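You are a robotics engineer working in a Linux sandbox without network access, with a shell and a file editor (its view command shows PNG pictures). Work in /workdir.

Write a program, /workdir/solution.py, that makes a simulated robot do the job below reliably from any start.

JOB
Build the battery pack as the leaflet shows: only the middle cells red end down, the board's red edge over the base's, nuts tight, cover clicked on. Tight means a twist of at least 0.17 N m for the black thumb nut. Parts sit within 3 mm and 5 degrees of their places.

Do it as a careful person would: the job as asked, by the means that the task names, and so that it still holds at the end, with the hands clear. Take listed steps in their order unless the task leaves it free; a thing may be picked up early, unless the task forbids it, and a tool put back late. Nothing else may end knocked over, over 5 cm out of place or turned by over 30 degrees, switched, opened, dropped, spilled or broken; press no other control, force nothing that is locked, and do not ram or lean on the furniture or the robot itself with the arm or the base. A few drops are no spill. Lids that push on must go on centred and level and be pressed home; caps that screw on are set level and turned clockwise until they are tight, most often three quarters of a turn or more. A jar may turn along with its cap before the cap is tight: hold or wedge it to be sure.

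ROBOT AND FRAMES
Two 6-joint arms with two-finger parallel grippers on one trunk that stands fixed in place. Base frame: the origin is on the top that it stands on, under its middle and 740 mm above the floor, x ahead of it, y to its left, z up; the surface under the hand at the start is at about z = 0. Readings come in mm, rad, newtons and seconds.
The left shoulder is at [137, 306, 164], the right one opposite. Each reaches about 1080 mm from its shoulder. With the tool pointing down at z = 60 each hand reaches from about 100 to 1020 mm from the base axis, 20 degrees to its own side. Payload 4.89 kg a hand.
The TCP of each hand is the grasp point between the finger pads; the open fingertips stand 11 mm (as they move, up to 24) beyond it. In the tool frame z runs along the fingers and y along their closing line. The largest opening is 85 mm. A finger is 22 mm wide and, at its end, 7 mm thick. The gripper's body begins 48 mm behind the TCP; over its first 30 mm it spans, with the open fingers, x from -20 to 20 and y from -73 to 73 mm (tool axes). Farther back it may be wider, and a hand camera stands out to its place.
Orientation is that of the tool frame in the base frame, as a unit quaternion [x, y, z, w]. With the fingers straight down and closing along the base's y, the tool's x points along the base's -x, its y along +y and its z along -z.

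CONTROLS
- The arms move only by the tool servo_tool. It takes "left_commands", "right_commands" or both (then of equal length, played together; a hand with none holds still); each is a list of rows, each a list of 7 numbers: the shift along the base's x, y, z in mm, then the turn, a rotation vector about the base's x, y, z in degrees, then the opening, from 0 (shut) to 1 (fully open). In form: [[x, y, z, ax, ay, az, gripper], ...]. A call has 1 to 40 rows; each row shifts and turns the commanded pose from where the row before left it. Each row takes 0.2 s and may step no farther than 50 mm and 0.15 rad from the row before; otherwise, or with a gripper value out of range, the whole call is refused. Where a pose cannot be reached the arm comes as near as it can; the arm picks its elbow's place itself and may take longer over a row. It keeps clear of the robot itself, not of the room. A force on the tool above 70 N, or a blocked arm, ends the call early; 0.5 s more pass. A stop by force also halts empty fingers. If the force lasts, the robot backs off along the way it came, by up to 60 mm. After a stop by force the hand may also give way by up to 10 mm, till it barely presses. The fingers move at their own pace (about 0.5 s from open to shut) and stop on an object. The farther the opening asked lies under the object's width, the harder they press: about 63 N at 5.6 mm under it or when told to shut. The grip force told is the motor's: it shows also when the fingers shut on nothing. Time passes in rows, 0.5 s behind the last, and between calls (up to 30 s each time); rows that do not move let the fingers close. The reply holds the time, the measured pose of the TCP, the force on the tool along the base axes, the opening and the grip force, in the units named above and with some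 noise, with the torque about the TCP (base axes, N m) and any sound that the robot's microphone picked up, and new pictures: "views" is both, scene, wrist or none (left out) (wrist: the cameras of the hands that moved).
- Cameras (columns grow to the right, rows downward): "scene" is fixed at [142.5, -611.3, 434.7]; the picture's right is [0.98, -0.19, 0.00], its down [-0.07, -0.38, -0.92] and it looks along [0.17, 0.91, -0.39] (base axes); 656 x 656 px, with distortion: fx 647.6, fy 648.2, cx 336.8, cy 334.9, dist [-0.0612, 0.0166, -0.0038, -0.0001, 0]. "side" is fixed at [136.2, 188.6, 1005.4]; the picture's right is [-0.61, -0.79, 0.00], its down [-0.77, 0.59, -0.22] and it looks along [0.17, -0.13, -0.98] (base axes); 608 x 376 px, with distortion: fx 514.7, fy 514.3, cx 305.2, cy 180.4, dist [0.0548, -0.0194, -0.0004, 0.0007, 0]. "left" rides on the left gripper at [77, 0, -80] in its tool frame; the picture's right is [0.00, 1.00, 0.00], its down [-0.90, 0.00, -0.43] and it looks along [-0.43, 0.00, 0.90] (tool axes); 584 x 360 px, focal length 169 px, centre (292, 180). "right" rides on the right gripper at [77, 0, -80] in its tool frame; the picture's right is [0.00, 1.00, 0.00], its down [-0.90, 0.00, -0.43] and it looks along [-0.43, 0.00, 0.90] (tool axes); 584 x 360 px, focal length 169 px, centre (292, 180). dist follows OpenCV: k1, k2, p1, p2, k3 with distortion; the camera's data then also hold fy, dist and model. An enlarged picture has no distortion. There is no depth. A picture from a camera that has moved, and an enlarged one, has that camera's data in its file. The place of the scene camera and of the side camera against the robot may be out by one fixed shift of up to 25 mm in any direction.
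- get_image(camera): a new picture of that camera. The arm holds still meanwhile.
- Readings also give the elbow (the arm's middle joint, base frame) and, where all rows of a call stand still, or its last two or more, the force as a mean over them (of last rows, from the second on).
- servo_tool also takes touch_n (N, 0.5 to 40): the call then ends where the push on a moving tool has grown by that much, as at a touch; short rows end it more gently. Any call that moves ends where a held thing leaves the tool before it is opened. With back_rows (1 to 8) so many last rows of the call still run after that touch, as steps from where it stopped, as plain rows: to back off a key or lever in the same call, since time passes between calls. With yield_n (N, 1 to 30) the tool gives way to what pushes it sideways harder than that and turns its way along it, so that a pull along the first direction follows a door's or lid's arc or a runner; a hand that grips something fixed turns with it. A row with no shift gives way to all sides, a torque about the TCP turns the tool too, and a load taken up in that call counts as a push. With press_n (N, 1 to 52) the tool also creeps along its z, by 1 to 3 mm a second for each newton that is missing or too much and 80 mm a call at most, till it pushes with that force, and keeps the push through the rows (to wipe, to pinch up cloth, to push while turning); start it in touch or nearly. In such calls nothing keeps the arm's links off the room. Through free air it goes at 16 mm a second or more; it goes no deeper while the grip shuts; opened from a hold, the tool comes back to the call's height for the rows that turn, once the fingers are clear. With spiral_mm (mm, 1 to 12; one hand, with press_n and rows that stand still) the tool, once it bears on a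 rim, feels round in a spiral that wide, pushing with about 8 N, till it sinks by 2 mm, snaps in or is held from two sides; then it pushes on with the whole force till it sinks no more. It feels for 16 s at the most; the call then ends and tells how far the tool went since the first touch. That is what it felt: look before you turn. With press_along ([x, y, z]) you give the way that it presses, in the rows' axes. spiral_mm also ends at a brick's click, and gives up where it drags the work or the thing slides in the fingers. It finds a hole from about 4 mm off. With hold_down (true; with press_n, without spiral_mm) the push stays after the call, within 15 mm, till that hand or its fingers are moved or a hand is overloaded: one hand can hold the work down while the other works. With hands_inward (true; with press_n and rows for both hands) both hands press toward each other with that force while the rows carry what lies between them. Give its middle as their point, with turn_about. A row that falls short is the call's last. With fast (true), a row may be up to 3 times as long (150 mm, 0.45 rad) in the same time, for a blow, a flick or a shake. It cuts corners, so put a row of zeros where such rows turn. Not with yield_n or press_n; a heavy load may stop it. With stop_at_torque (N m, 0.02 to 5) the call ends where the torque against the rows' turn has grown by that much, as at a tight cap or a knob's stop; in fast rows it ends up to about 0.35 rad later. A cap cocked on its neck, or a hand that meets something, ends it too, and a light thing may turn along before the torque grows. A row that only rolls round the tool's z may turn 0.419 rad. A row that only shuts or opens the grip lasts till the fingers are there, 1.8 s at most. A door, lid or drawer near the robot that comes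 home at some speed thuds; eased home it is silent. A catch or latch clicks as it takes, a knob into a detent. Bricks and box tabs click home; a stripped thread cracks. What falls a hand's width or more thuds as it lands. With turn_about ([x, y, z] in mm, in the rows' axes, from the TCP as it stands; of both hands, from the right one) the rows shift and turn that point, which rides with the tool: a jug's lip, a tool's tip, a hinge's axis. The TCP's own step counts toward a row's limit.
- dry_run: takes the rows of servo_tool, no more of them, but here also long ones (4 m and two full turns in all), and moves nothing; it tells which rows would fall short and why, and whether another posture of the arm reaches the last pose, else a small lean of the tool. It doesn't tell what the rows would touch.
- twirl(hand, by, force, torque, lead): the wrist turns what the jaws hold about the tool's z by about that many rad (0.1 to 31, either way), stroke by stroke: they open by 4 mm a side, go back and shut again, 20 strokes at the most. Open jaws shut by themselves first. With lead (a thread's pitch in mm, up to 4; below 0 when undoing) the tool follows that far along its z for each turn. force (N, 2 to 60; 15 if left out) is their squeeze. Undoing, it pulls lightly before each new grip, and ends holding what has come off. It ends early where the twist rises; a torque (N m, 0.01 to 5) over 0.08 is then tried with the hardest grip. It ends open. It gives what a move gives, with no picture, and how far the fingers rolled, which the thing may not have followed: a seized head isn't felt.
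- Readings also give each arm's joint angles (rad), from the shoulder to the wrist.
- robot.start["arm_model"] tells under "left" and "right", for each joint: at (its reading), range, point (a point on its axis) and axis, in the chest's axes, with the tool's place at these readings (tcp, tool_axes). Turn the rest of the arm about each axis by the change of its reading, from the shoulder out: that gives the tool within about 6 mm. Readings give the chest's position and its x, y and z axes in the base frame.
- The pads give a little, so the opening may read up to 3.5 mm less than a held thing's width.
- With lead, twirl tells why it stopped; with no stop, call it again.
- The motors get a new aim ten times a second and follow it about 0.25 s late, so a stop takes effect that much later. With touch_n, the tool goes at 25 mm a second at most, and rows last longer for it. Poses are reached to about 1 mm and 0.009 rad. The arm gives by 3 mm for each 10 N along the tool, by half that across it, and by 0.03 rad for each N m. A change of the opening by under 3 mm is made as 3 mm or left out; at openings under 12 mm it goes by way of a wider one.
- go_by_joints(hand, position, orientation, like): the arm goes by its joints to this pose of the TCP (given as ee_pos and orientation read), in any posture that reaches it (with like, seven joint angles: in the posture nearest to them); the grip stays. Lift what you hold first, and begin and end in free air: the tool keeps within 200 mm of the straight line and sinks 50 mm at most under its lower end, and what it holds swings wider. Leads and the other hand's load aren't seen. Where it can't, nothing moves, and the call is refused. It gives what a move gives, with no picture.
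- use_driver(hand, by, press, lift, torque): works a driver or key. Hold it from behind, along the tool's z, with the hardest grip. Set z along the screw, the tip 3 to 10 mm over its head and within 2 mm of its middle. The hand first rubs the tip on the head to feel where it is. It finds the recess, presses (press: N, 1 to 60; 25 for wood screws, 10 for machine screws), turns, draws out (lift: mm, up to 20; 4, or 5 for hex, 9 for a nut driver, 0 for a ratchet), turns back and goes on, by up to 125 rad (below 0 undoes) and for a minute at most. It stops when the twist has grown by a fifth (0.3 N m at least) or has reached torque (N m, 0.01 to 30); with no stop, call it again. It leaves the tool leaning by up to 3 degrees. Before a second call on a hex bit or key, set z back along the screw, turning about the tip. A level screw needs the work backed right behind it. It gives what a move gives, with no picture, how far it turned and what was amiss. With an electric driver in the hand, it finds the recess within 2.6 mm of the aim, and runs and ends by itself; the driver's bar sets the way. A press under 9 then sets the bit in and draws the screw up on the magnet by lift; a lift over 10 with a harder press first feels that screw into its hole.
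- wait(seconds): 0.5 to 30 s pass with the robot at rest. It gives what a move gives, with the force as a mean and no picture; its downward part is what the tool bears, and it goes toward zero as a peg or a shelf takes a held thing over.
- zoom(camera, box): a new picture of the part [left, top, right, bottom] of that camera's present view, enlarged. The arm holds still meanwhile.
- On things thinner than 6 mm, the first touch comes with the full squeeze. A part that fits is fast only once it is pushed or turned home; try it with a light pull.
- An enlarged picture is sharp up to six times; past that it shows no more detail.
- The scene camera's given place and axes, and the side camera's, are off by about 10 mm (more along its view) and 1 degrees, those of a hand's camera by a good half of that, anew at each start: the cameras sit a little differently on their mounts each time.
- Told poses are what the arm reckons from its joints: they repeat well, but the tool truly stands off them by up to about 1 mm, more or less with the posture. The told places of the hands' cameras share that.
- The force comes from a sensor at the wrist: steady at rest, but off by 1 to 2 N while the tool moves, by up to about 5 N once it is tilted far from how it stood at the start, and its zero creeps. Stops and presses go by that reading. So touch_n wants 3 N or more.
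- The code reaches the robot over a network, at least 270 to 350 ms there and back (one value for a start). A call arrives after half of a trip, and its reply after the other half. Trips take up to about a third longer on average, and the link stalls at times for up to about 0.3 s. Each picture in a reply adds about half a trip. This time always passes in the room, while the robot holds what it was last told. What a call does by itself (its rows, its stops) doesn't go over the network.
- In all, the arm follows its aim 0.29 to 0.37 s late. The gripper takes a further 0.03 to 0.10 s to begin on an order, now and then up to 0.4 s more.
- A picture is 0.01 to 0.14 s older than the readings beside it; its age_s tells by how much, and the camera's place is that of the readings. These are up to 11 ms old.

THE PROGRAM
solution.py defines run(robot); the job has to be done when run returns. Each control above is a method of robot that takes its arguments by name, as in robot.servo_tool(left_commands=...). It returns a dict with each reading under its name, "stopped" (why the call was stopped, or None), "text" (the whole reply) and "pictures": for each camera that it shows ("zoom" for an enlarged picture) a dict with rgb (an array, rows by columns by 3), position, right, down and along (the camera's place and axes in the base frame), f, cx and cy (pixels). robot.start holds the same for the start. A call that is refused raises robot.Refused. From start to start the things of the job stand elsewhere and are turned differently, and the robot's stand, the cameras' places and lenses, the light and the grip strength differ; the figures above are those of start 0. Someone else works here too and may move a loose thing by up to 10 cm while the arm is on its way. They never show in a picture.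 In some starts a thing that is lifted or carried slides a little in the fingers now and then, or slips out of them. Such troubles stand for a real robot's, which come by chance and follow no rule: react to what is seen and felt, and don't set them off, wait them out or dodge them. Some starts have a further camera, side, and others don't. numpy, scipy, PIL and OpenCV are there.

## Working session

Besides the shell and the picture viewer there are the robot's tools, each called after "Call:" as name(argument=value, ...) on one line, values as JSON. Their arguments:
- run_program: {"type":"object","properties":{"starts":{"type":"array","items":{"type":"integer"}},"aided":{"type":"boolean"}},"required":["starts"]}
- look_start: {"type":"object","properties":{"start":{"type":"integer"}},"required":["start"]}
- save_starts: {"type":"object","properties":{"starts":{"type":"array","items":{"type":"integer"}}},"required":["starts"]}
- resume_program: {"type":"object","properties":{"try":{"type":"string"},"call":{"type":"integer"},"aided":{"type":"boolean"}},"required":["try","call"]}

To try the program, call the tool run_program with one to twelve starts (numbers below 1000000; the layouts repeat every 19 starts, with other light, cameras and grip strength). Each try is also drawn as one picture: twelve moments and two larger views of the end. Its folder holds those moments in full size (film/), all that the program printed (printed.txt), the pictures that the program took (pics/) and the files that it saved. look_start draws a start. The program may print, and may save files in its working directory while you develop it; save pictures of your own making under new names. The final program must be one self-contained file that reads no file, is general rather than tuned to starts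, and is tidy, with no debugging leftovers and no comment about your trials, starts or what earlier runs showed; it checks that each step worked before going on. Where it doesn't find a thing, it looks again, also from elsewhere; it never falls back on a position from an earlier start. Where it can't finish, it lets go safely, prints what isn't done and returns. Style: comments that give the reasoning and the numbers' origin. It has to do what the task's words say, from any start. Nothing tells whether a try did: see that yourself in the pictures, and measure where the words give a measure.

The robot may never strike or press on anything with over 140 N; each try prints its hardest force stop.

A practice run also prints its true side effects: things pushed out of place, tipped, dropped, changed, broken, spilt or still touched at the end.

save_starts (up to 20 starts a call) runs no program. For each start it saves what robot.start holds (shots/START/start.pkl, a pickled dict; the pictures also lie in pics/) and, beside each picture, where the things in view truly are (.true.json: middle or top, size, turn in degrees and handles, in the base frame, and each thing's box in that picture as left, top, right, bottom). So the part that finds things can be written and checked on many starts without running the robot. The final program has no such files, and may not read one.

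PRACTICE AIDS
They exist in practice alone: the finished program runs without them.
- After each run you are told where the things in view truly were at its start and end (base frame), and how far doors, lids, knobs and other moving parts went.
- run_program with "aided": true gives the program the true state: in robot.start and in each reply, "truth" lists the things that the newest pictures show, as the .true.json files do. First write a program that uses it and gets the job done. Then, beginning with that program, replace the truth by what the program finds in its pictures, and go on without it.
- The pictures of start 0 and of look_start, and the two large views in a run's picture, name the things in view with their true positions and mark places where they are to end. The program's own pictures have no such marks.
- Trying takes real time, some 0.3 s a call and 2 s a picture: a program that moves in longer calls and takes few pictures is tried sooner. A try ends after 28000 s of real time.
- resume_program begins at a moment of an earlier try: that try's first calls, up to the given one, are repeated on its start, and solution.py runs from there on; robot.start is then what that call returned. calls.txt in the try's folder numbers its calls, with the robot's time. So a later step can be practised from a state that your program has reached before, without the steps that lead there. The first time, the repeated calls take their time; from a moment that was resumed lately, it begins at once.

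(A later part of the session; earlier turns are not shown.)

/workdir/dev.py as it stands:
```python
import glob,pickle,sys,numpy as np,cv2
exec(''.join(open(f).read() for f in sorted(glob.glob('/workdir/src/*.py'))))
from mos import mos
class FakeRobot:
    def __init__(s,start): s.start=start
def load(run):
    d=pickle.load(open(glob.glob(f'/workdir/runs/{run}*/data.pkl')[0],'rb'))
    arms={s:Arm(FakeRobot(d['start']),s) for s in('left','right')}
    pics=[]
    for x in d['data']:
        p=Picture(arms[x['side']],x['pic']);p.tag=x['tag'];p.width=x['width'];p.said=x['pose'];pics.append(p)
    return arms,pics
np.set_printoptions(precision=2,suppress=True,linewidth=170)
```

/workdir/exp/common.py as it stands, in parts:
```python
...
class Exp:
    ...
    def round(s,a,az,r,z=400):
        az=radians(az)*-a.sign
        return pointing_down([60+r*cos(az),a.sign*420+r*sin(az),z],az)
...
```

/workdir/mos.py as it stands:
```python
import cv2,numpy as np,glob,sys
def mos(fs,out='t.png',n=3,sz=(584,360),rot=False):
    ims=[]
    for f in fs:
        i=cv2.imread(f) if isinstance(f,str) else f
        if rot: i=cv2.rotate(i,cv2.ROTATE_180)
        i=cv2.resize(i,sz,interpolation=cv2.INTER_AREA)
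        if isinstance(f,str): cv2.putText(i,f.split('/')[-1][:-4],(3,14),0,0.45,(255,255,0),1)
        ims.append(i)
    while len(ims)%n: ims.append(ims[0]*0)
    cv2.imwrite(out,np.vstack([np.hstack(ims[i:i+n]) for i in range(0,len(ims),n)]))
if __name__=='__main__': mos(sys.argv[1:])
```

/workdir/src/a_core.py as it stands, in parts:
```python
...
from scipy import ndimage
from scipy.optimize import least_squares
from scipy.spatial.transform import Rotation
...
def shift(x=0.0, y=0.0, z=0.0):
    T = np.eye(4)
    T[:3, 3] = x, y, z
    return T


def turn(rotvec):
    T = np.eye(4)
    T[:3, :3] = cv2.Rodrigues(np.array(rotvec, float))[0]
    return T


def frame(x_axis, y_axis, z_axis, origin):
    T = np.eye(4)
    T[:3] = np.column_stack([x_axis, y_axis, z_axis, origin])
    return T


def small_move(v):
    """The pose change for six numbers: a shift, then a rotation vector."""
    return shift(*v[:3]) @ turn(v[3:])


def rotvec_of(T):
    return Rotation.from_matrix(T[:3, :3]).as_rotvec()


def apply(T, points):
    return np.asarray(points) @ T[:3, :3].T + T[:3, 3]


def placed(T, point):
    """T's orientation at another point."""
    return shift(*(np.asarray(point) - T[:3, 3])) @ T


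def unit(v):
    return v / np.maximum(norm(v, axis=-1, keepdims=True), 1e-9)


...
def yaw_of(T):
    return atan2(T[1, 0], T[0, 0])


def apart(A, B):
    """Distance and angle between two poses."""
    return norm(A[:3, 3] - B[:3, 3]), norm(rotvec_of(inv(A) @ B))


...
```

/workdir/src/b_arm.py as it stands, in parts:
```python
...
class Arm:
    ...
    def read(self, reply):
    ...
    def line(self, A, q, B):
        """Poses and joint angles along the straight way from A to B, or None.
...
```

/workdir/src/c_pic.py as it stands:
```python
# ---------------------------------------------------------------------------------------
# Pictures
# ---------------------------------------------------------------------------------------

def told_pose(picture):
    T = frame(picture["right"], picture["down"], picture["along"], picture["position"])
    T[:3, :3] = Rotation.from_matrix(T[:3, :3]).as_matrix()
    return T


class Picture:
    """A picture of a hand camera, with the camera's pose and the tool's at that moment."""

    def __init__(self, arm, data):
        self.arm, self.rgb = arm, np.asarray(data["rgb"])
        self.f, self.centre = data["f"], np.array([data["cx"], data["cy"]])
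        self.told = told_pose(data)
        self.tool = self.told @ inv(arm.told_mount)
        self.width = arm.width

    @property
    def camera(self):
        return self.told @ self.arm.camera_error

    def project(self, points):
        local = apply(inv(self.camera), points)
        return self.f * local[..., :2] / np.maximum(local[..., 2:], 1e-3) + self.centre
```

View /workdir/t.png

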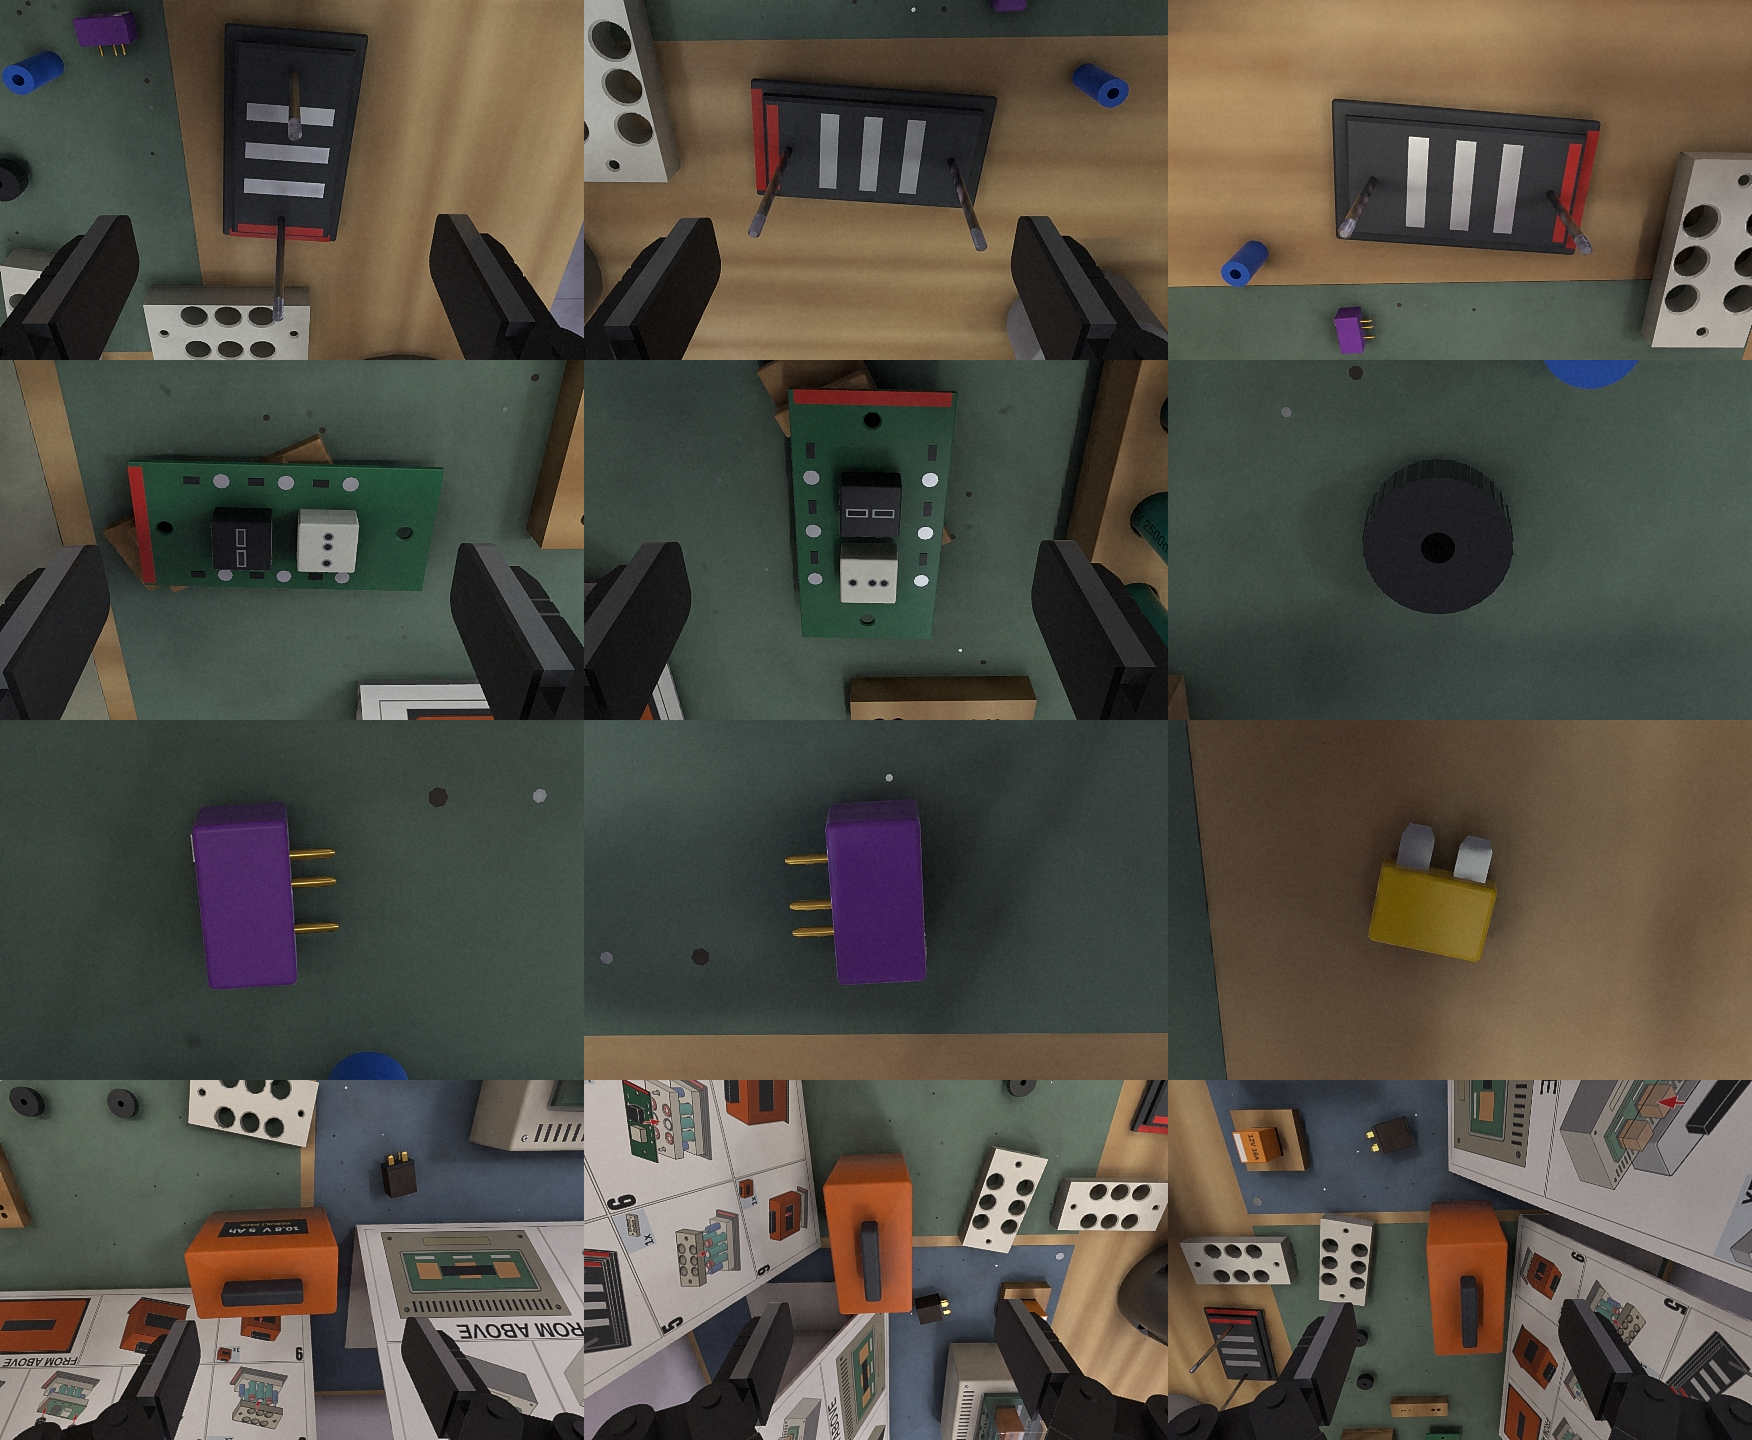

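```bash
cd /workdir; cat > src/d_shape.py <<'E'
# ---------------------------------------------------------------------------------------
# Shapes: solids, the edges that they show, and spots of known colour
# ---------------------------------------------------------------------------------------

def spread(low, high, step):
    count = max(1, ceil((high - low) / step))
    return low + (np.arange(count) + 0.5) * (high - low) / count


class Solid:
    """A box, or a cylinder about its z, given by its middle's pose and half its size."""

    def __init__(self, T, half, is_round=False, rounding=0.0):
        self.T, self.half = T, np.array(half, float)
        self.is_round, self.rounding = is_round, rounding

    def moved(self, T):
        return Solid(T @ self.T, self.half, self.is_round, self.rounding)

    def distance(self, points):
        """Distance of points from the surface, below zero inside."""
        local = (points - self.T[:3, 3]) @ self.T[:3, :3]
        if self.is_round:
            over = np.c_[norm(local[:, :2], axis=1), abs(local[:, 2])] - self.half[1:]
        else:
            over = abs(local) - self.half
        return norm(np.maximum(over, 0), axis=1) + np.minimum(over.max(axis=1), 0)

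    def hides(self, points, eye):
        """Which points lie behind the solid, or in it, as seen from the eye."""
        # Shrunk a little, so that it does not hide its own edges and marks.
        half = np.maximum(self.half - 0.15 - 0.35 * self.rounding, 0.05)
        start = (points - self.T[:3, 3]) @ self.T[:3, :3]
        ray = (eye - points) @ self.T[:3, :3]
        ray[abs(ray) < 1e-9] = 1e-9
        a, b = (-half - start) / ray, (half - start) / ray
        enter, leave = np.minimum(a, b), np.maximum(a, b)
        if self.is_round:
            square = (ray[:, :2] ** 2).sum(axis=1)
            nearest = -(start[:, :2] * ray[:, :2]).sum(axis=1) / square
            miss = start[:, :2] + nearest[:, None] * ray[:, :2]
            chord = (half[0] ** 2 - (miss ** 2).sum(axis=1)) / square
            chord = np.sign(chord) * np.sqrt(abs(chord))
            enter[:, :2], leave[:, :2] = (nearest - chord)[:, None], (nearest + chord)[:, None]
        return np.maximum(enter.max(axis=1), 0) < np.minimum(leave.min(axis=1), 1)

    def skin(self, step):
        """Points on the surface, its edges included, about a step apart."""
        lines = [np.linspace(-h, h, ceil(2 * h / step) + 1) for h in self.half]
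        grid = np.array(np.meshgrid(*lines)).reshape(3, -1).T
        grid = grid[(abs(abs(grid) - self.half) < 1e-6).any(axis=1)]
        if self.is_round:
            grid[:, :2] = unit(grid[:, :2]) * abs(grid[:, :2]).max(axis=1, keepdims=True)
        return apply(self.T, grid)


def block(x, y, z, rounding=0.0):
    """A box from its three ranges."""
    ranges = np.sort([x, y, z], axis=1)
    return Solid(shift(*ranges.mean(axis=1)), np.ptp(ranges, axis=1) / 2, False, rounding)


def rod(radius, z, x=0.0, y=0.0):
    return Solid(shift(x, y, np.mean(z)), [radius, radius, abs(z[1] - z[0]) / 2], True)


class Shape:
    """What a part looks like. `step` is the distance between the samples of its edges."""

    def __init__(self, step=3.0):
        self.step, self.solids = step, []
        # An edge sample: point, tangent and the normals of the two faces that meet there.
        self.edges, self.roundings = np.zeros((0, 4, 3)), np.zeros(0)
        # A sample of a cylinder's side: point on the axis and the axis.
        self.sides, self.radii = np.zeros((0, 2, 3)), np.zeros(0)
        # A spot: point and normal.
        self.spots, self.colours = np.zeros((0, 2, 3)), np.zeros(0, "U8")

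    def add_edges(self, points, tangents, first, second, rounding=0.0):
        rows = np.stack(np.broadcast_arrays(points, tangents, first, second), axis=1)
        self.edges = np.r_[self.edges, rows]
        self.roundings = np.r_[self.roundings, np.full(len(rows), rounding)]

    def add_spots(self, points, normals, colour):
        if colour:
            rows = np.stack(np.broadcast_arrays(points, normals), axis=1)
            self.spots = np.r_[self.spots, rows]
            self.colours = np.r_[self.colours, [colour] * len(rows)]

    def uncolour(self, solid, margin=0.7):
        """Drops the spots that something new covers."""
        keep = solid.distance(self.spots[:, 0]) > margin
        self.spots, self.colours = self.spots[keep], self.colours[keep]

    def add_face_spots(self, middle, half, normal, colour):
        inner = np.maximum(half - 0.5, 0)
        lines = [spread(-h, h, 2 * self.step) for h in inner]
        self.add_spots(middle + np.array(np.meshgrid(*lines)).reshape(3, -1).T, normal, colour)

    def box(self, x, y, z, colour, rounding=0.0):
        solid = block(x, y, z, rounding)
        middle, half, axes = solid.T[:3, 3], solid.half, np.eye(3)
        self.uncolour(solid)
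        self.solids.append(solid)
        for i, j, k in ((0, 1, 2), (1, 2, 0), (2, 0, 1)):
            along = spread(rounding - half[i], half[i] - rounding, self.step)[:, None] * axes[i]
            for first, second in itertools.product((axes[j], -axes[j]), (axes[k], -axes[k])):
                corner = middle + (first + second) * (half - rounding)
                self.add_edges(corner + along, axes[i], first, second, rounding)
            for normal in (axes[i], -axes[i]):
                self.add_face_spots(middle + normal * half, (half - rounding) * (1 - axes[i]), normal, colour)
        return self

    def circle(self, radius, step):
        angles = spread(0, 2 * pi, min(step / radius, 0.6))
        return np.c_[np.cos(angles), np.sin(angles), 0 * angles]

    def cylinder(self, radius, z, colour, x=0.0, y=0.0, rims=(-1, 1)):
        solid = rod(radius, z, x, y)
        self.uncolour(solid)
        self.solids.append(solid)
        outward = self.circle(radius, self.step)
        for end in rims:
            middle = np.array([x, y, z[end > 0]])
            self.add_edges(middle + radius * outward, np.cross(Z, outward), outward, end * Z)
            self.add_spots(middle + 0.75 * radius * outward[::2], end * Z, colour)
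        axis = np.array([[[x, y, height], Z] for height in spread(*z, self.step)])
        self.sides = np.r_[self.sides, axis]
        self.radii = np.r_[self.radii, np.full(len(axis), radius)]
        for height in spread(*z, 3 * self.step):
            self.add_spots([x, y, height] + radius * outward[::2], outward[::2], colour)
        return self

    def disc(self, radius, x, y, z, colour, up=1):
        """A round mark or hole on a face that looks up or down."""
        self.uncolour(rod(radius, (z - 0.1, z + 0.1), x, y))
        outward = self.circle(radius, self.step)
        self.add_edges([x, y, z] + radius * outward, np.cross(Z, outward), up * Z, up * Z)
        self.add_spots([x, y, z] + 0.5 * radius * outward[::3], up * Z, colour)
        return self

    def patch(self, x, y, z, normal, colour):
        """A rectangular mark on a face; its range along the normal has no length."""
        solid = block(x, y, z)
        middle, half = solid.T[:3, 3], solid.half
        self.uncolour(solid)
        flat = [axis for axis in np.eye(3) if axis @ normal == 0]
        for along, across in (flat, flat[::-1]):
            steps = spread(-half @ along, half @ along, self.step)[:, None] * along
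            for side in (-1, 1):
                self.add_edges(middle + side * across * half + steps, along, normal, normal)
        self.add_face_spots(middle, half, normal, colour)
        return self

    def add(self, other, T):
        """Takes in another shape at the pose T."""
        def moved(rows):
            rows = rows @ T[:3, :3].T
            rows[:, 0] += T[:3, 3]
            return rows
        self.solids += [solid.moved(T) for solid in other.solids]
        self.edges = np.r_[self.edges, moved(other.edges)]
        self.sides = np.r_[self.sides, moved(other.sides)]
        self.spots = np.r_[self.spots, moved(other.spots)]
        self.roundings = np.r_[self.roundings, other.roundings]
        self.radii = np.r_[self.radii, other.radii]
        self.colours = np.r_[self.colours, other.colours]
        return self

    def outline(self, eye):
        """Points and tangents of the edges that face an eye given in the shape's frame."""
        points, tangents, first, second = self.edges.transpose(1, 0, 2)
        view = unit(eye - points)
        a, b = (first * view).sum(axis=1), (second * view).sum(axis=1)
        crease = np.minimum(a, b) > 0
        # A rounded edge shows only as a silhouette, where the view grazes the rounding.
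        shows = (np.maximum(a, b) > 0.15) & ~(crease & (self.roundings > 0) & (np.minimum(a, b) > 0.1))
        grazed = unit(first * abs(b)[:, None] + second * abs(a)[:, None])
        points = points + self.roundings[:, None] * grazed
        centres, axes = self.sides.transpose(1, 0, 2)
        toward = eye - centres - axes * ((eye - centres) * axes).sum(axis=1, keepdims=True)
        near = self.radii / np.maximum(norm(toward, axis=1), 1e-6)
        outside = near < 0.6
        ahead = unit(toward) * (self.radii * near)[:, None]
        aside = np.cross(axes, unit(toward)) * (self.radii * np.sqrt(abs(1 - near ** 2)))[:, None]
        return (np.r_[points[shows], (centres + ahead + aside)[outside], (centres + ahead - aside)[outside]],
                np.r_[tangents[shows], axes[outside], axes[outside]])


def fingertip(opening):
    """How far the fingertips stand beyond the TCP. They swing on links of 57 mm, which
    gives the stated 11 mm when open and about 24 mm when nearly shut."""
    return (57.15 ** 2 - (opening / 2 - 5) ** 2) ** 0.5 - 32.5


def link(a, b, half_width, half_thickness):
    """A box between two (y, z) points of the tool frame."""
    a, b = np.r_[0, a], np.r_[0, b]
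    along = unit(b - a)
    return Solid(frame(X, np.cross(along, X), along, (a + b) / 2),
                 [half_width, half_thickness, norm(b - a) / 2 + half_thickness])


def finger_solids(opening):
    """The pads, their backing and the links, in the tool frame."""
    tip, inner, solids = fingertip(opening), opening / 2, []
    for s in (-1, 1):
        solids += [block((-11, 11), (s * inner, s * (inner + 7)), (tip - 38, tip)),
                   block((-8, 8), (s * (inner + 7), s * (inner + 13.5)), (tip - 38, tip - 6.5)),
                   link((s * (inner + 8), tip - 45), (s * (inner + 26), tip - 51), 14, 7),
                   link((s * (inner + 26), tip - 51), (s * (56 + opening / 8), tip - 88 - opening / 7), 14, 8),
                   link((s * (inner + 8), tip - 45), (s * 13, -78), 19, 6.5)]
    return solids


PALM = block((-20, 20), (-40, 40), (-105, -48))
HAND_BODY = [PALM, rod(39, (-200, -98)), block((-57, -28), (-19, 19), (-117, -70)),
             block((66, 103), (-14, 14), (-112, -74)), block((35, 75), (-6, 6), (-124, -92))]


E
cat > src/e_fit.py <<'E'
# ---------------------------------------------------------------------------------------
# Fitting a shape to the edges in pictures
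# ---------------------------------------------------------------------------------------

def in_sight(picture, points, solids):
    """Which points (base frame) lie in the picture and behind none of the solids."""
    pixels = picture.project(points)
    seen = ((pixels > 2) & (pixels < np.array(picture.rgb.shape[1::-1]) - 3)).all(axis=1)
    eye = picture.camera[:3, 3]
    for solid in [*solids, *picture.fingers]:
        if seen.any():
            seen[seen] = ~solid.hides(points[seen], eye)
    return seen


def sample(image, pixels):
    pixels = np.asarray(pixels, np.float32)
    return cv2.remap(image, pixels[..., 0], pixels[..., 1], cv2.INTER_LINEAR, borderMode=cv2.BORDER_REPLICATE)


class EdgeMatch:
    """For each edge sample in sight, the nearest good edge that the picture has there."""

    def __init__(self, picture, shape, T, reach_mm, others=()):
        self.picture = picture
        eye = picture.camera[:3, 3]
        local, tangents = shape.outline(apply(inv(T), eye))
        points = apply(T, local)
        pixels = picture.project(points)
        along = picture.project(apply(T, local + 0.1 * tangents)) - pixels
        self.px_per_mm = picture.f / norm(T[:3, 3] - eye)
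        seen = in_sight(picture, points, [*(s.moved(T) for s in shape.solids), *others])
        seen &= norm(along, axis=1) > 0.025 * self.px_per_mm      # not seen end on
        self.local, pixels, along = local[seen], pixels[seen], unit(along[seen])
        self.across = along[:, ::-1] * [1, -1]
        self.found, self.offsets = np.zeros(len(pixels), bool), np.zeros(len(pixels))
        if len(pixels):
            self.search(pixels, along, max(2.5, reach_mm * self.px_per_mm))
        self.targets = (pixels * self.across).sum(axis=1) + self.offsets

    def search(self, pixels, along, reach):
        steps = np.arange(-ceil(reach) - 2, ceil(reach) + 2.1, 0.5)
        lines = pixels[:, None] + steps[:, None] * self.across[:, None]
        profile = sum(sample(self.picture.smooth, lines + side * along[:, None]) for side in (-1.5, 0, 1.5)) / 3
        slope = norm(profile[:, 2:] - profile[:, :-2], axis=2)
        before, here, after, steps = slope[:, :-2], slope[:, 1:-1], slope[:, 2:], steps[2:-2]
        # Grain alone makes slopes of about one grey level a pixel.
        peaks = (here >= before) & (here > after) & (here > 2.5)
        merit = peaks * np.sqrt(here) * np.exp(-(steps / reach) ** 2)
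        best = (np.arange(len(pixels)), merit.argmax(axis=1))
        bend = np.minimum(before[best] - 2 * here[best] + after[best], -1e-6)
        self.found = peaks[best]
        self.offsets = np.where(self.found, steps[best[1]] + 0.25 * (before[best] - after[best]) / bend, 0)

    def misses(self, T):
        """Misses in pixels at the pose T, the points, and each miss's gradient by its point."""
        points, camera = apply(T, self.local), self.picture.camera
        miss = (self.picture.project(points) * self.across).sum(axis=1) - self.targets
        seen = apply(inv(camera), points)
        depth = seen[:, 2:]
        gradient = np.c_[self.across, -(self.across * seen[:, :2] / depth).sum(axis=1)] * self.picture.f / depth
        return miss, points, gradient @ camera[:3, :3].T

    def weights(self, miss, reach_mm):
        scale = max(0.5, 0.3 * reach_mm * self.px_per_mm)
        return self.found / (1 + (miss / scale) ** 2) / scale


def by_twist(points, gradient, origin):
    return np.c_[gradient, np.cross(points - origin, gradient)]


def nudged(T, twist):
    """T shifted and turned about its own origin, along the base's axes."""
    return placed(turn(twist[3:]) @ T, T[:3, 3] + twist[:3])


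class Prior:
    """What is known of a pose beforehand: how far it may shift and turn along given axes."""

    def __init__(self, T, shifts, degrees, axes=np.eye(4)):
        self.T = T
        self.matrix = np.kron(np.eye(2), axes[:3, :3].T) / np.r_[shifts, np.radians(degrees)][:, None]

    def miss(self, T):
        return self.matrix @ np.r_[T[:3, 3] - self.T[:3, 3], rotvec_of(T @ inv(self.T))]


def fit(pictures, shape, prior, reaches=(3, 1.5, 0.8, 0.5), others=(), T=None):
    """The pose at which the shape's edges lie on the pictures', and the share that do."""
    T = prior.T if T is None else T
    for reach in reaches:
        matches = [EdgeMatch(picture, shape, T, reach, others) for picture in pictures]
        for _ in range(3):
            rows, misses, hits = [prior.matrix], [prior.miss(T)], []
            for match in matches:
                miss, points, gradient = match.misses(T)
                weights = match.weights(miss, reach)
                rows.append(by_twist(points, gradient, T[:3, 3]) * weights[:, None])
                misses.append(miss * weights)
                hits.extend(match.found & (abs(miss) < max(0.9, 0.25 * match.px_per_mm)))
            rows = np.vstack(rows)
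            T = nudged(T, -np.linalg.solve(rows.T @ rows, rows.T @ np.concatenate(misses)))
    return T, np.sum(hits) / max(len(hits), 12)


E
python3 - <<'E'
import re
s=open('/workdir/src/c_pic.py').read()
s=s.replace('''        self.f, self.centre = data["f"], np.array([data["cx"], data["cy"]])
''','''        self.smooth = cv2.GaussianBlur(self.rgb.astype(np.float32), (0, 0), 0.8)
        # The told centre counts from the first pixel's corner, arrays from its middle.
        self.f, self.centre = data["f"], np.array([data["cx"], data["cy"]]) - 0.5
''').replace('''        self.width = arm.width
''','''        self.fingers = [solid.moved(self.tool) for solid in [*finger_solids(arm.width), PALM]]
''')
open('/workdir/src/c_pic.py','w').write(s)
s=open('/workdir/dev.py').read()
s=s.replace("p=Picture(arms[x['side']],x['pic'])","arms[x['side']].width=x['width'];p=Picture(arms[x['side']],x['pic'])")
s+='''
def draw(p,items,k=1,others=()):
    im=cv2.resize(p.rgb[...,::-1],None,fx=k,fy=k,interpolation=cv2.INTER_CUBIC)
    for shape,T in items:
        m=EdgeMatch(p,shape,T,0.5,others)
        for u,f,o in zip(p.project(apply(T,m.local)),m.found,m.offsets):
            cv2.circle(im,tuple(int(v) for v in ((u+.5)*k-.5)*8),int(6*k**.5),(0,255,0) if f and abs(o)<1 else (255,0,255),-1,cv2.LINE_AA,3)
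    return im
def ortho(p,T,xs,ys,s):
    x,y=np.meshgrid(np.arange(*xs,s),np.arange(*ys,s)[::-1])
    return sample(p.rgb,p.project(apply(T,np.dstack([x,y,0*x]))))[...,::-1].copy()
'''
open('/workdir/dev.py','w').write(s)
E
cat > t1.py <<'E'
from dev import *
arms,pics=load('008')
def holder(px=23,py=14,R=10,sx=46,r=3,L=58,W=29):
    s=Shape().box((-L,L),(-W,W),(0,18),'white')
    for x in(-px,0,px):
        for y in(-py,py): s.disc(R,x,y,18,None)
    for x in(-sx,sx): s.disc(r,x,0,18,None)
    return s
H=holder();ims=[]
for p in pics:
    if p.tag=='holder':
        T0=shift(321,293,0)@turn(Z*radians(-102))
        best=max((fit([p],H,Prior(shift(dx,dy,0)@T0,[20,20,10],[1,1,5]),(6,4,3,2,1,.5)) for dx in(-6,0,6) for dy in(-6,0,6)),key=lambda r:r[1])
        print(best[0][:3,3],np.degrees(rotvec_of(best[0]@inv(T0))),best[1]);ims.append(draw(p,[(H,best[0])]));p.T=best[0]
mos(ims[:3])
im=ortho(pics[0],pics[0].T@shift(0,0,18),(-60,60),(-32,32),0.1);cv2.imwrite('t2.png',im)
E
python3 t1.py
```

```text
[320.05 289.43  -1.69] [-0.09  0.08  0.49] 0.6015037593984962
[324.9  291.48  -1.38] [-0.4   0.07  0.47] 0.5676691729323309
[323.19 296.13  -1.5 ] [ 0.02 -0.37  0.48] 0.5789473684210527
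[317.79 294.39  -1.34] [ 0.15 -0.1   0.48] 0.5977443609022557
[328.36 293.4   -7.34] [-0.98  0.27  0.61] 0.5932835820895522
[321.6  285.06  -6.89] [-0.15  0.98  0.58] 0.5451127819548872
[312.9  290.14  -7.22] [ 0.82 -0.27  0.58] 0.5827067669172933
[319.47 299.97  -7.47] [-0.7  -0.71  0.59] 0.5676691729323309
```

View /workdir/t.png

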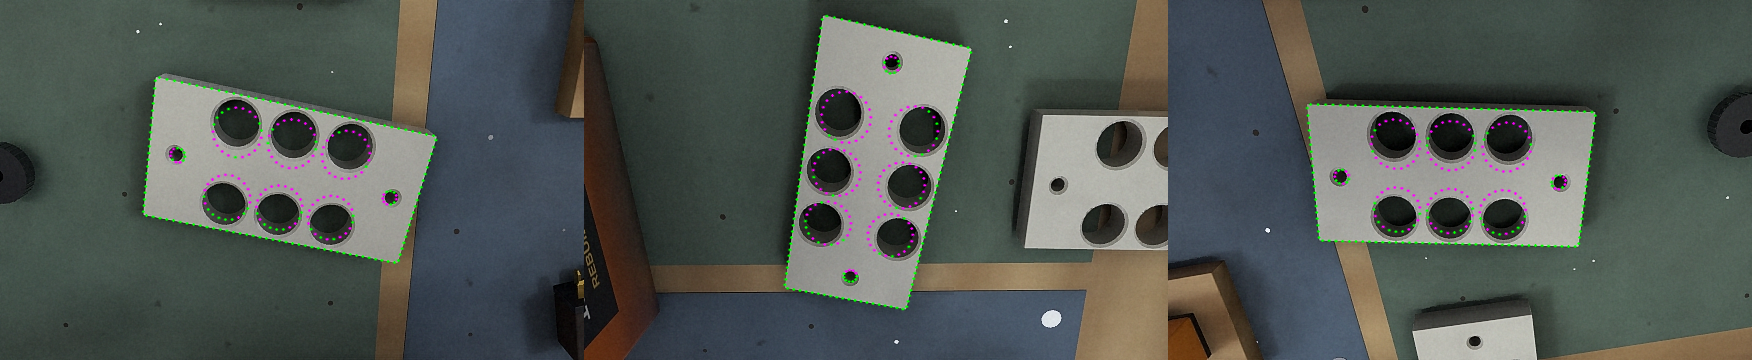

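```bash
cd /workdir; cat >> src/e_fit.py <<'E'
def calibrate(arm, pictures, shape, poses):
    """Finds how the hand camera truly sits, from pictures of one part that lies on the table.

    `poses` are the part's poses as fitted in each picture alone. They disagree as the
    hand turns, and the right camera pose makes them one. Returns the share of edges hit."""
    probes = np.array([[50, 30, 10], [-50, 30, 10], [-50, -30, 10], [50, -30, 10]])
    seen = [apply(inv(p.camera) @ T, probes) for p, T in zip(pictures, poses)]

    def disagreement(v):
        part = apply(shift(v[6], v[7]) @ turn(Z * v[8]), probes)
        return np.r_[np.ravel([apply(p.told @ small_move(v[:6]), s) - part for p, s in zip(pictures, seen)]),
                     v[3:6] / 0.01]

    v = least_squares(disagreement, np.r_[np.zeros(6), poses[0][:2, 3], yaw_of(poses[0])], loss="soft_l1").x
    arm.camera_error, T = small_move(v[:6]), shift(v[6], v[7]) @ turn(Z * v[8])
    on_table = Prior(T, [10, 10, 0.01], [0.05, 0.05, 10])
    for reach in (2, 1.2, 0.8, 0.5, 0.5):
        rows, misses, hits = [np.c_[on_table.matrix, np.zeros((6, 6))]], [on_table.miss(T)], []
        for picture in pictures:
            match, camera = EdgeMatch(picture, shape, T, reach), picture.camera
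            miss, points, gradient = match.misses(T)
            weights = match.weights(miss, reach)
            by_camera = -by_twist(points, gradient, camera[:3, 3]) @ np.kron(np.eye(2), camera[:3, :3])
            rows.append(np.c_[by_twist(points, gradient, T[:3, 3]), by_camera] * weights[:, None])
            misses.append(miss * weights)
            hits.extend(match.found & (abs(miss) < 0.9))
        step = -np.linalg.lstsq(np.vstack(rows), np.concatenate(misses), rcond=None)[0]
        T, arm.camera_error = nudged(T, step[:6]), arm.camera_error @ small_move(step[6:])
    return np.mean(hits)


E
cat >> dev.py <<'E'
def dims(P,build,par,prior,rounds=4,reach=(2,1.2,.8,.5),fixed=(),each=False):
    par=dict(par);T=prior.T
    for rc in reach:
        T,sc=fit(P,build(**par),prior,(max(rc,1),rc),T=T)
        Ts=[fit([p],build(**par),Prior(T,[.3,.3,.1],[.1,.1,.2]),(rc,))[0] if each else T for p in P]
        def cost(par):
            sh=build(**par);c=[]
            for p,t in zip(P,Ts):
                m=EdgeMatch(p,sh,t,rc);s=max(.6,.4*rc*m.px_per_mm)
                c.extend(np.where(m.found,1-1/(1+(m.offsets/s)**2),1))
            return np.mean(c)
        for k in par:
            if k in fixed: continue
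            ds=np.linspace(-rc,rc,11);cs=np.array([cost({**par,k:par[k]+d}) for d in ds]);i=int(np.clip(cs.argmin(),2,8))
            a=np.polyfit(ds[i-2:i+3],cs[i-2:i+3],2);par[k]+=np.clip(-a[1]/2/a[0],ds[i-1],ds[i+1]) if a[0]>0 else ds[cs.argmin()]
    T,sc=fit(P,build(**par),prior,(.5,),T=T)
    print({k:round(float(v),2) for k,v in par.items()},'T',T[:3,3],np.degrees(rotvec_of(T)),'score %.2f'%sc)
    return par,T
E
cat > t1.py <<'E'
from dev import *
arms,pics=load('008')
def holder(px=23,py=17.5,R=9.5,sx=46,r=3,L=58,W=29,zc=17,h=18):
    s=Shape().box((-L,L),(-W,W),(0,h),'white')
    s.solids=[]
    s.edges,s.roundings=s.edges[s.edges[:,0,2]>17],s.roundings[s.edges[:,0,2]>17]
    for x in(-px,0,px):
        for y in(-py,py): s.disc(R,x,y,zc,None)
    for x in(-sx,sx): s.disc(r,x,0,zc,None)
    return s
par=dict(px=23,py=17.5,R=9.5,sx=46,r=3,L=58,W=29,zc=17)
T0=shift(321,293,0)@turn(Z*radians(-102))
for it in range(2):
  H=holder(**par)
  for a in arms.values():
    P=[p for p in pics if p.tag=='holder' and p.arm is a]
    Ts=[max((fit([p],H,Prior(shift(dx,dy,0)@T0,[20,20,10],[1,1,5]),(6,4,3,2,1,.5)) for dx in(-6,0,6) for dy in(-6,0,6)),key=lambda r:r[1])[0] for p in P]
    print(calibrate(a,P,H,Ts),(a.told_mount@a.camera_error)[:3,3],np.degrees(rotvec_of(a.camera_error)))
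    par,T=dims(P,holder,par,Prior(T0,[5,5,.01],[.1,.1,5]),reach=(1,.5,.4))
    for p in P:
        t,s=fit([p],holder(**par),Prior(T,[5,5,5],[2,2,2]),(1,.5));print('   ',t[:3,3]-T[:3,3],np.degrees(rotvec_of(t@inv(T))),s)
pickle.dump({k:a.camera_error for k,a in arms.items()},open('cal008.pkl','wb'))
R=[p for p in pics if p.arm.side=='right']
def o(tag,i,T,z,xs,ys,s):
    im=ortho([p for p in R if p.tag==tag][i],T@shift(0,0,z),xs,ys,s)
    for x in np.arange(np.ceil(xs[0]/10)*10,xs[1],10):
        u=int((x-xs[0])/s);cv2.line(im,(u,0),(u,12),(0,255,255));cv2.putText(im,str(int(x)),(u+2,22),0,.4,(0,255,255))
    for y in np.arange(np.ceil(ys[0]/10)*10,ys[1],10):
        v=int((ys[1]-y)/s);cv2.line(im,(0,v),(12,v),(0,255,255));cv2.putText(im,str(int(y)),(14,v),0,.4,(0,255,255))
    return im
B=shift(149,152,0)@turn(Z*radians(85));C=shift(433,-106,14)@turn(Z*radians(-92))
a=(-73,73),(-41,41),1/6
mos([o('base',0,B,12,*a),o('base',2,B,12,*a),o('board',0,C,1.6,*a),o('board',0,C,13,*a)],n=2,sz=(876,492))
E
python3 t1.py
```

```text
0.7365384615384616 [ 86.16 -14.7  -87.91] [-0.4   4.14 -6.24]
{'px': 21.95, 'py': 17.66, 'R': 7.94, 'sx': 47.37, 'r': 2.67, 'L': 58.47, 'W': 28.34, 'zc': 16.71} T [321.1  292.96  -0.  ] [  -0.01   -0.03 -101.36] score 0.27
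    [ 0.47  0.12 -0.49] [ 0.13 -1.18  0.09] 0.2708333333333333
    [-0.08  0.04  0.16] [0.02 0.05 0.2 ] 0.275
    [ 0.13 -0.26 -0.12] [-1.09 -0.17  0.23] 0.275
    [ 0.53 -0.49  1.04] [-0.67 -1.68 -0.09] 0.25833333333333336
0.7451923076923077 [ 76.8    8.7  -81.07] [-0.3  -2.07  3.83]
{'px': 22.94, 'py': 16.97, 'R': 8.71, 'sx': 48.04, 'r': 1.81, 'L': 58.87, 'W': 29.14, 'zc': 17.29} T [321.18 293.05  -0.  ] [   0.01   -0.02 -102.83] score 0.36
    [ 0.08 -0.08 -0.22] [-0.42 -0.03 -0.41] 0.36328125
    [ 0.12 -0.09 -0.13] [-0.24 -0.02 -0.17] 0.3671875
    [ 0.17 -0.08  0.19] [ 0.03 -0.48 -0.2 ] 0.3515625
    [ 0.25 -0.04 -0.02] [-0.   -0.96 -0.15] 0.359375
0.58203125 [ 85.25 -15.52 -89.96] [-0.13  4.54 -7.51]
{'px': 21.61, 'py': 17.99, 'R': 7.87, 'sx': 47.67, 'r': 2.43, 'L': 59.87, 'W': 29.48, 'zc': 16.93} T [321.07 292.91  -0.  ] [   0.      0.   -101.39] score 0.26
    [-0.34  0.05  0.52] [0.24 0.14 0.45] 0.24180327868852458
    [ 0.16 -0.24 -0.48] [-0.54 -0.4   0.28] 0.27049180327868855
    [0.25 0.08 0.28] [ 0.57 -0.47 -0.12] 0.29098360655737704
    [ 0.09  0.02 -0.01] [ 0.2  -0.46 -0.17] 0.25
0.5341796875 [ 78.28 -12.18 -82.35] [ -0.64   6.38 -13.37]
{'px': 20.09, 'py': 16.97, 'R': 7.93, 'sx': 47.53, 'r': 2.29, 'L': 59.67, 'W': 29.5, 'zc': 17.02} T [320.97 292.89   0.  ] [  -0.01   -0.02 -101.79] score 0.21
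    [ 0.21 -0.07 -0.27] [-0.22 -0.61 -0.09] 0.19672131147540983
    [-0.29  0.2  -0.8 ] [ 0.11  0.49 -0.03] 0.1762295081967213
    [ 0.04 -0.08 -0.03] [-0.47 -0.05  0.18] 0.22950819672131148
    [-0.17 -0.06  0.04] [-0.37  0.77 -0.22] 0.22950819672131148
```

View /workdir/t.png

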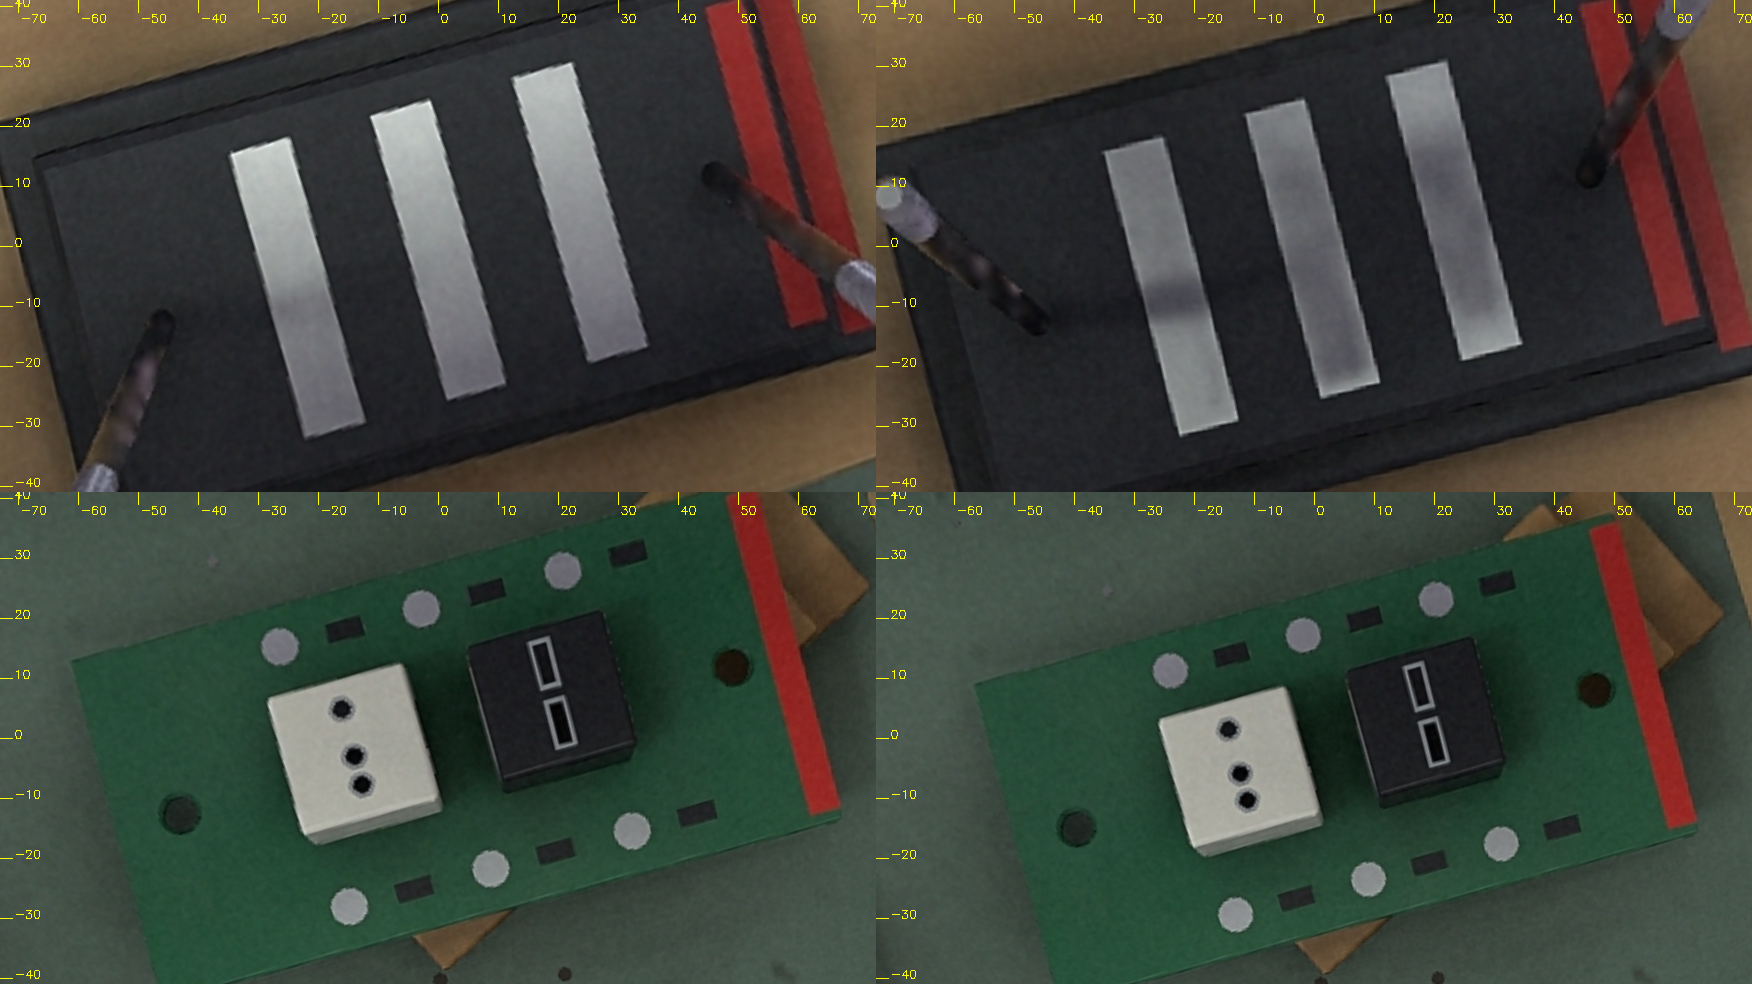

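```bash
cd /workdir; python3 - <<'E'
s=open('/workdir/src/e_fit.py').read()
s=s.replace('''        rows, misses, hits = [np.c_[on_table.matrix, np.zeros((6, 6))]], [on_table.miss(T)], []
''','''        rows = [block_diag(on_table.matrix, as_told.matrix)]
        misses, hits = [on_table.miss(T), as_told.miss(arm.camera_error)], []
''').replace('''    for reach in (2, 1.2, 0.8, 0.5, 0.5):
''','''    as_told = Prior(np.eye(4), [6, 6, 6], [0.6, 0.6, 0.6])
    for reach in (2, 1.2, 0.8, 0.5, 0.5):
''')
open('/workdir/src/e_fit.py','w').write(s)
s=open('/workdir/src/a_core.py').read()
s=s.replace("from scipy.optimize","from scipy.linalg import block_diag\nfrom scipy.optimize")
open('/workdir/src/a_core.py','w').write(s)
s=open('t1.py').read()
s=s.replace("par=dict(px=23,py=17.5,R=9.5,sx=46,r=3","par=dict(px=24,py=17.5,R=9.5,sx=47.5,r=3").replace("par,T=dims(P,holder,par,Prior(T0,","par,T=dims(P,holder,par,Prior(T0@turn(Z*0.007),")
open('t1.py','w').write(s)
E
python3 t1.py
```

```text
0.9413461538461538 [ 87.91  -5.66 -87.97] [-0.6   1.04 -0.34]
{'px': 24.04, 'py': 17.52, 'R': 9.35, 'sx': 47.09, 'r': 2.81, 'L': 58.04, 'W': 29.02, 'zc': 16.83} T [320.5  292.42   0.  ] [   0.     -0.12 -100.63] score 0.98
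    [ 0.12 -0.01 -0.09] [-0.21 -0.2  -0.02] 1.0
    [0.07 0.07 0.08] [-0.12  0.08 -0.02] 0.9423076923076923
    [-0.2   0.06  0.08] [ 0.05  0.24 -0.04] 1.0
    [-0.06 -0.14 -0.28] [ 0.    0.07 -0.02] 1.0
0.9692307692307692 [ 77.38   4.25 -81.22] [-0.33 -0.25  0.15]
{'px': 24.04, 'py': 17.52, 'R': 9.36, 'sx': 47.06, 'r': 2.83, 'L': 58.04, 'W': 29.02, 'zc': 16.98} T [321.31 292.92  -0.  ] [  -0.04   -0.09 -101.74] score 1.00
    [ 0.12  0.01 -0.27] [-0.17 -0.21 -0.01] 1.0
    [ 0.1  -0.06  0.05] [-0.03 -0.14 -0.03] 1.0
    [-0.08 -0.02 -0.03] [ 0.19 -0.05 -0.01] 0.9961538461538462
    [-0.02  0.09  0.17] [ 0.03  0.12 -0.03] 1.0
0.9826923076923076 [ 87.71  -6.75 -87.99] [-0.57  1.35 -0.75]
{'px': 24.05, 'py': 17.52, 'R': 9.35, 'sx': 47.09, 'r': 2.82, 'L': 58.04, 'W': 29.02, 'zc': 16.82} T [320.5  292.42   0.  ] [   0.03   -0.1  -100.13] score 0.98
    [ 0.12 -0.01 -0.11] [-0.14 -0.18 -0.02] 1.0
    [0.07 0.08 0.09] [-0.1  -0.04 -0.01] 0.9423076923076923
    [-0.21  0.05  0.07] [-0.06  0.2  -0.04] 1.0
    [-0.08 -0.14 -0.27] [-0.09  0.19 -0.01] 1.0
0.9990384615384615 [ 77.37   4.27 -81.21] [-0.33 -0.32  0.42]
{'px': 24.03, 'py': 17.52, 'R': 9.36, 'sx': 47.05, 'r': 2.83, 'L': 58.04, 'W': 29.02, 'zc': 17.01} T [321.31 292.92  -0.  ] [  -0.04   -0.08 -102.02] score 1.00
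    [ 0.12  0.02 -0.27] [-0.12 -0.21 -0.01] 1.0
    [ 0.1  -0.05  0.04] [-0.02 -0.08 -0.03] 1.0
    [-0.08 -0.02 -0.03] [ 0.13 -0.04 -0.  ] 0.9961538461538462
    [-0.01  0.08  0.15] [ 0.01  0.06 -0.02] 1.0
```

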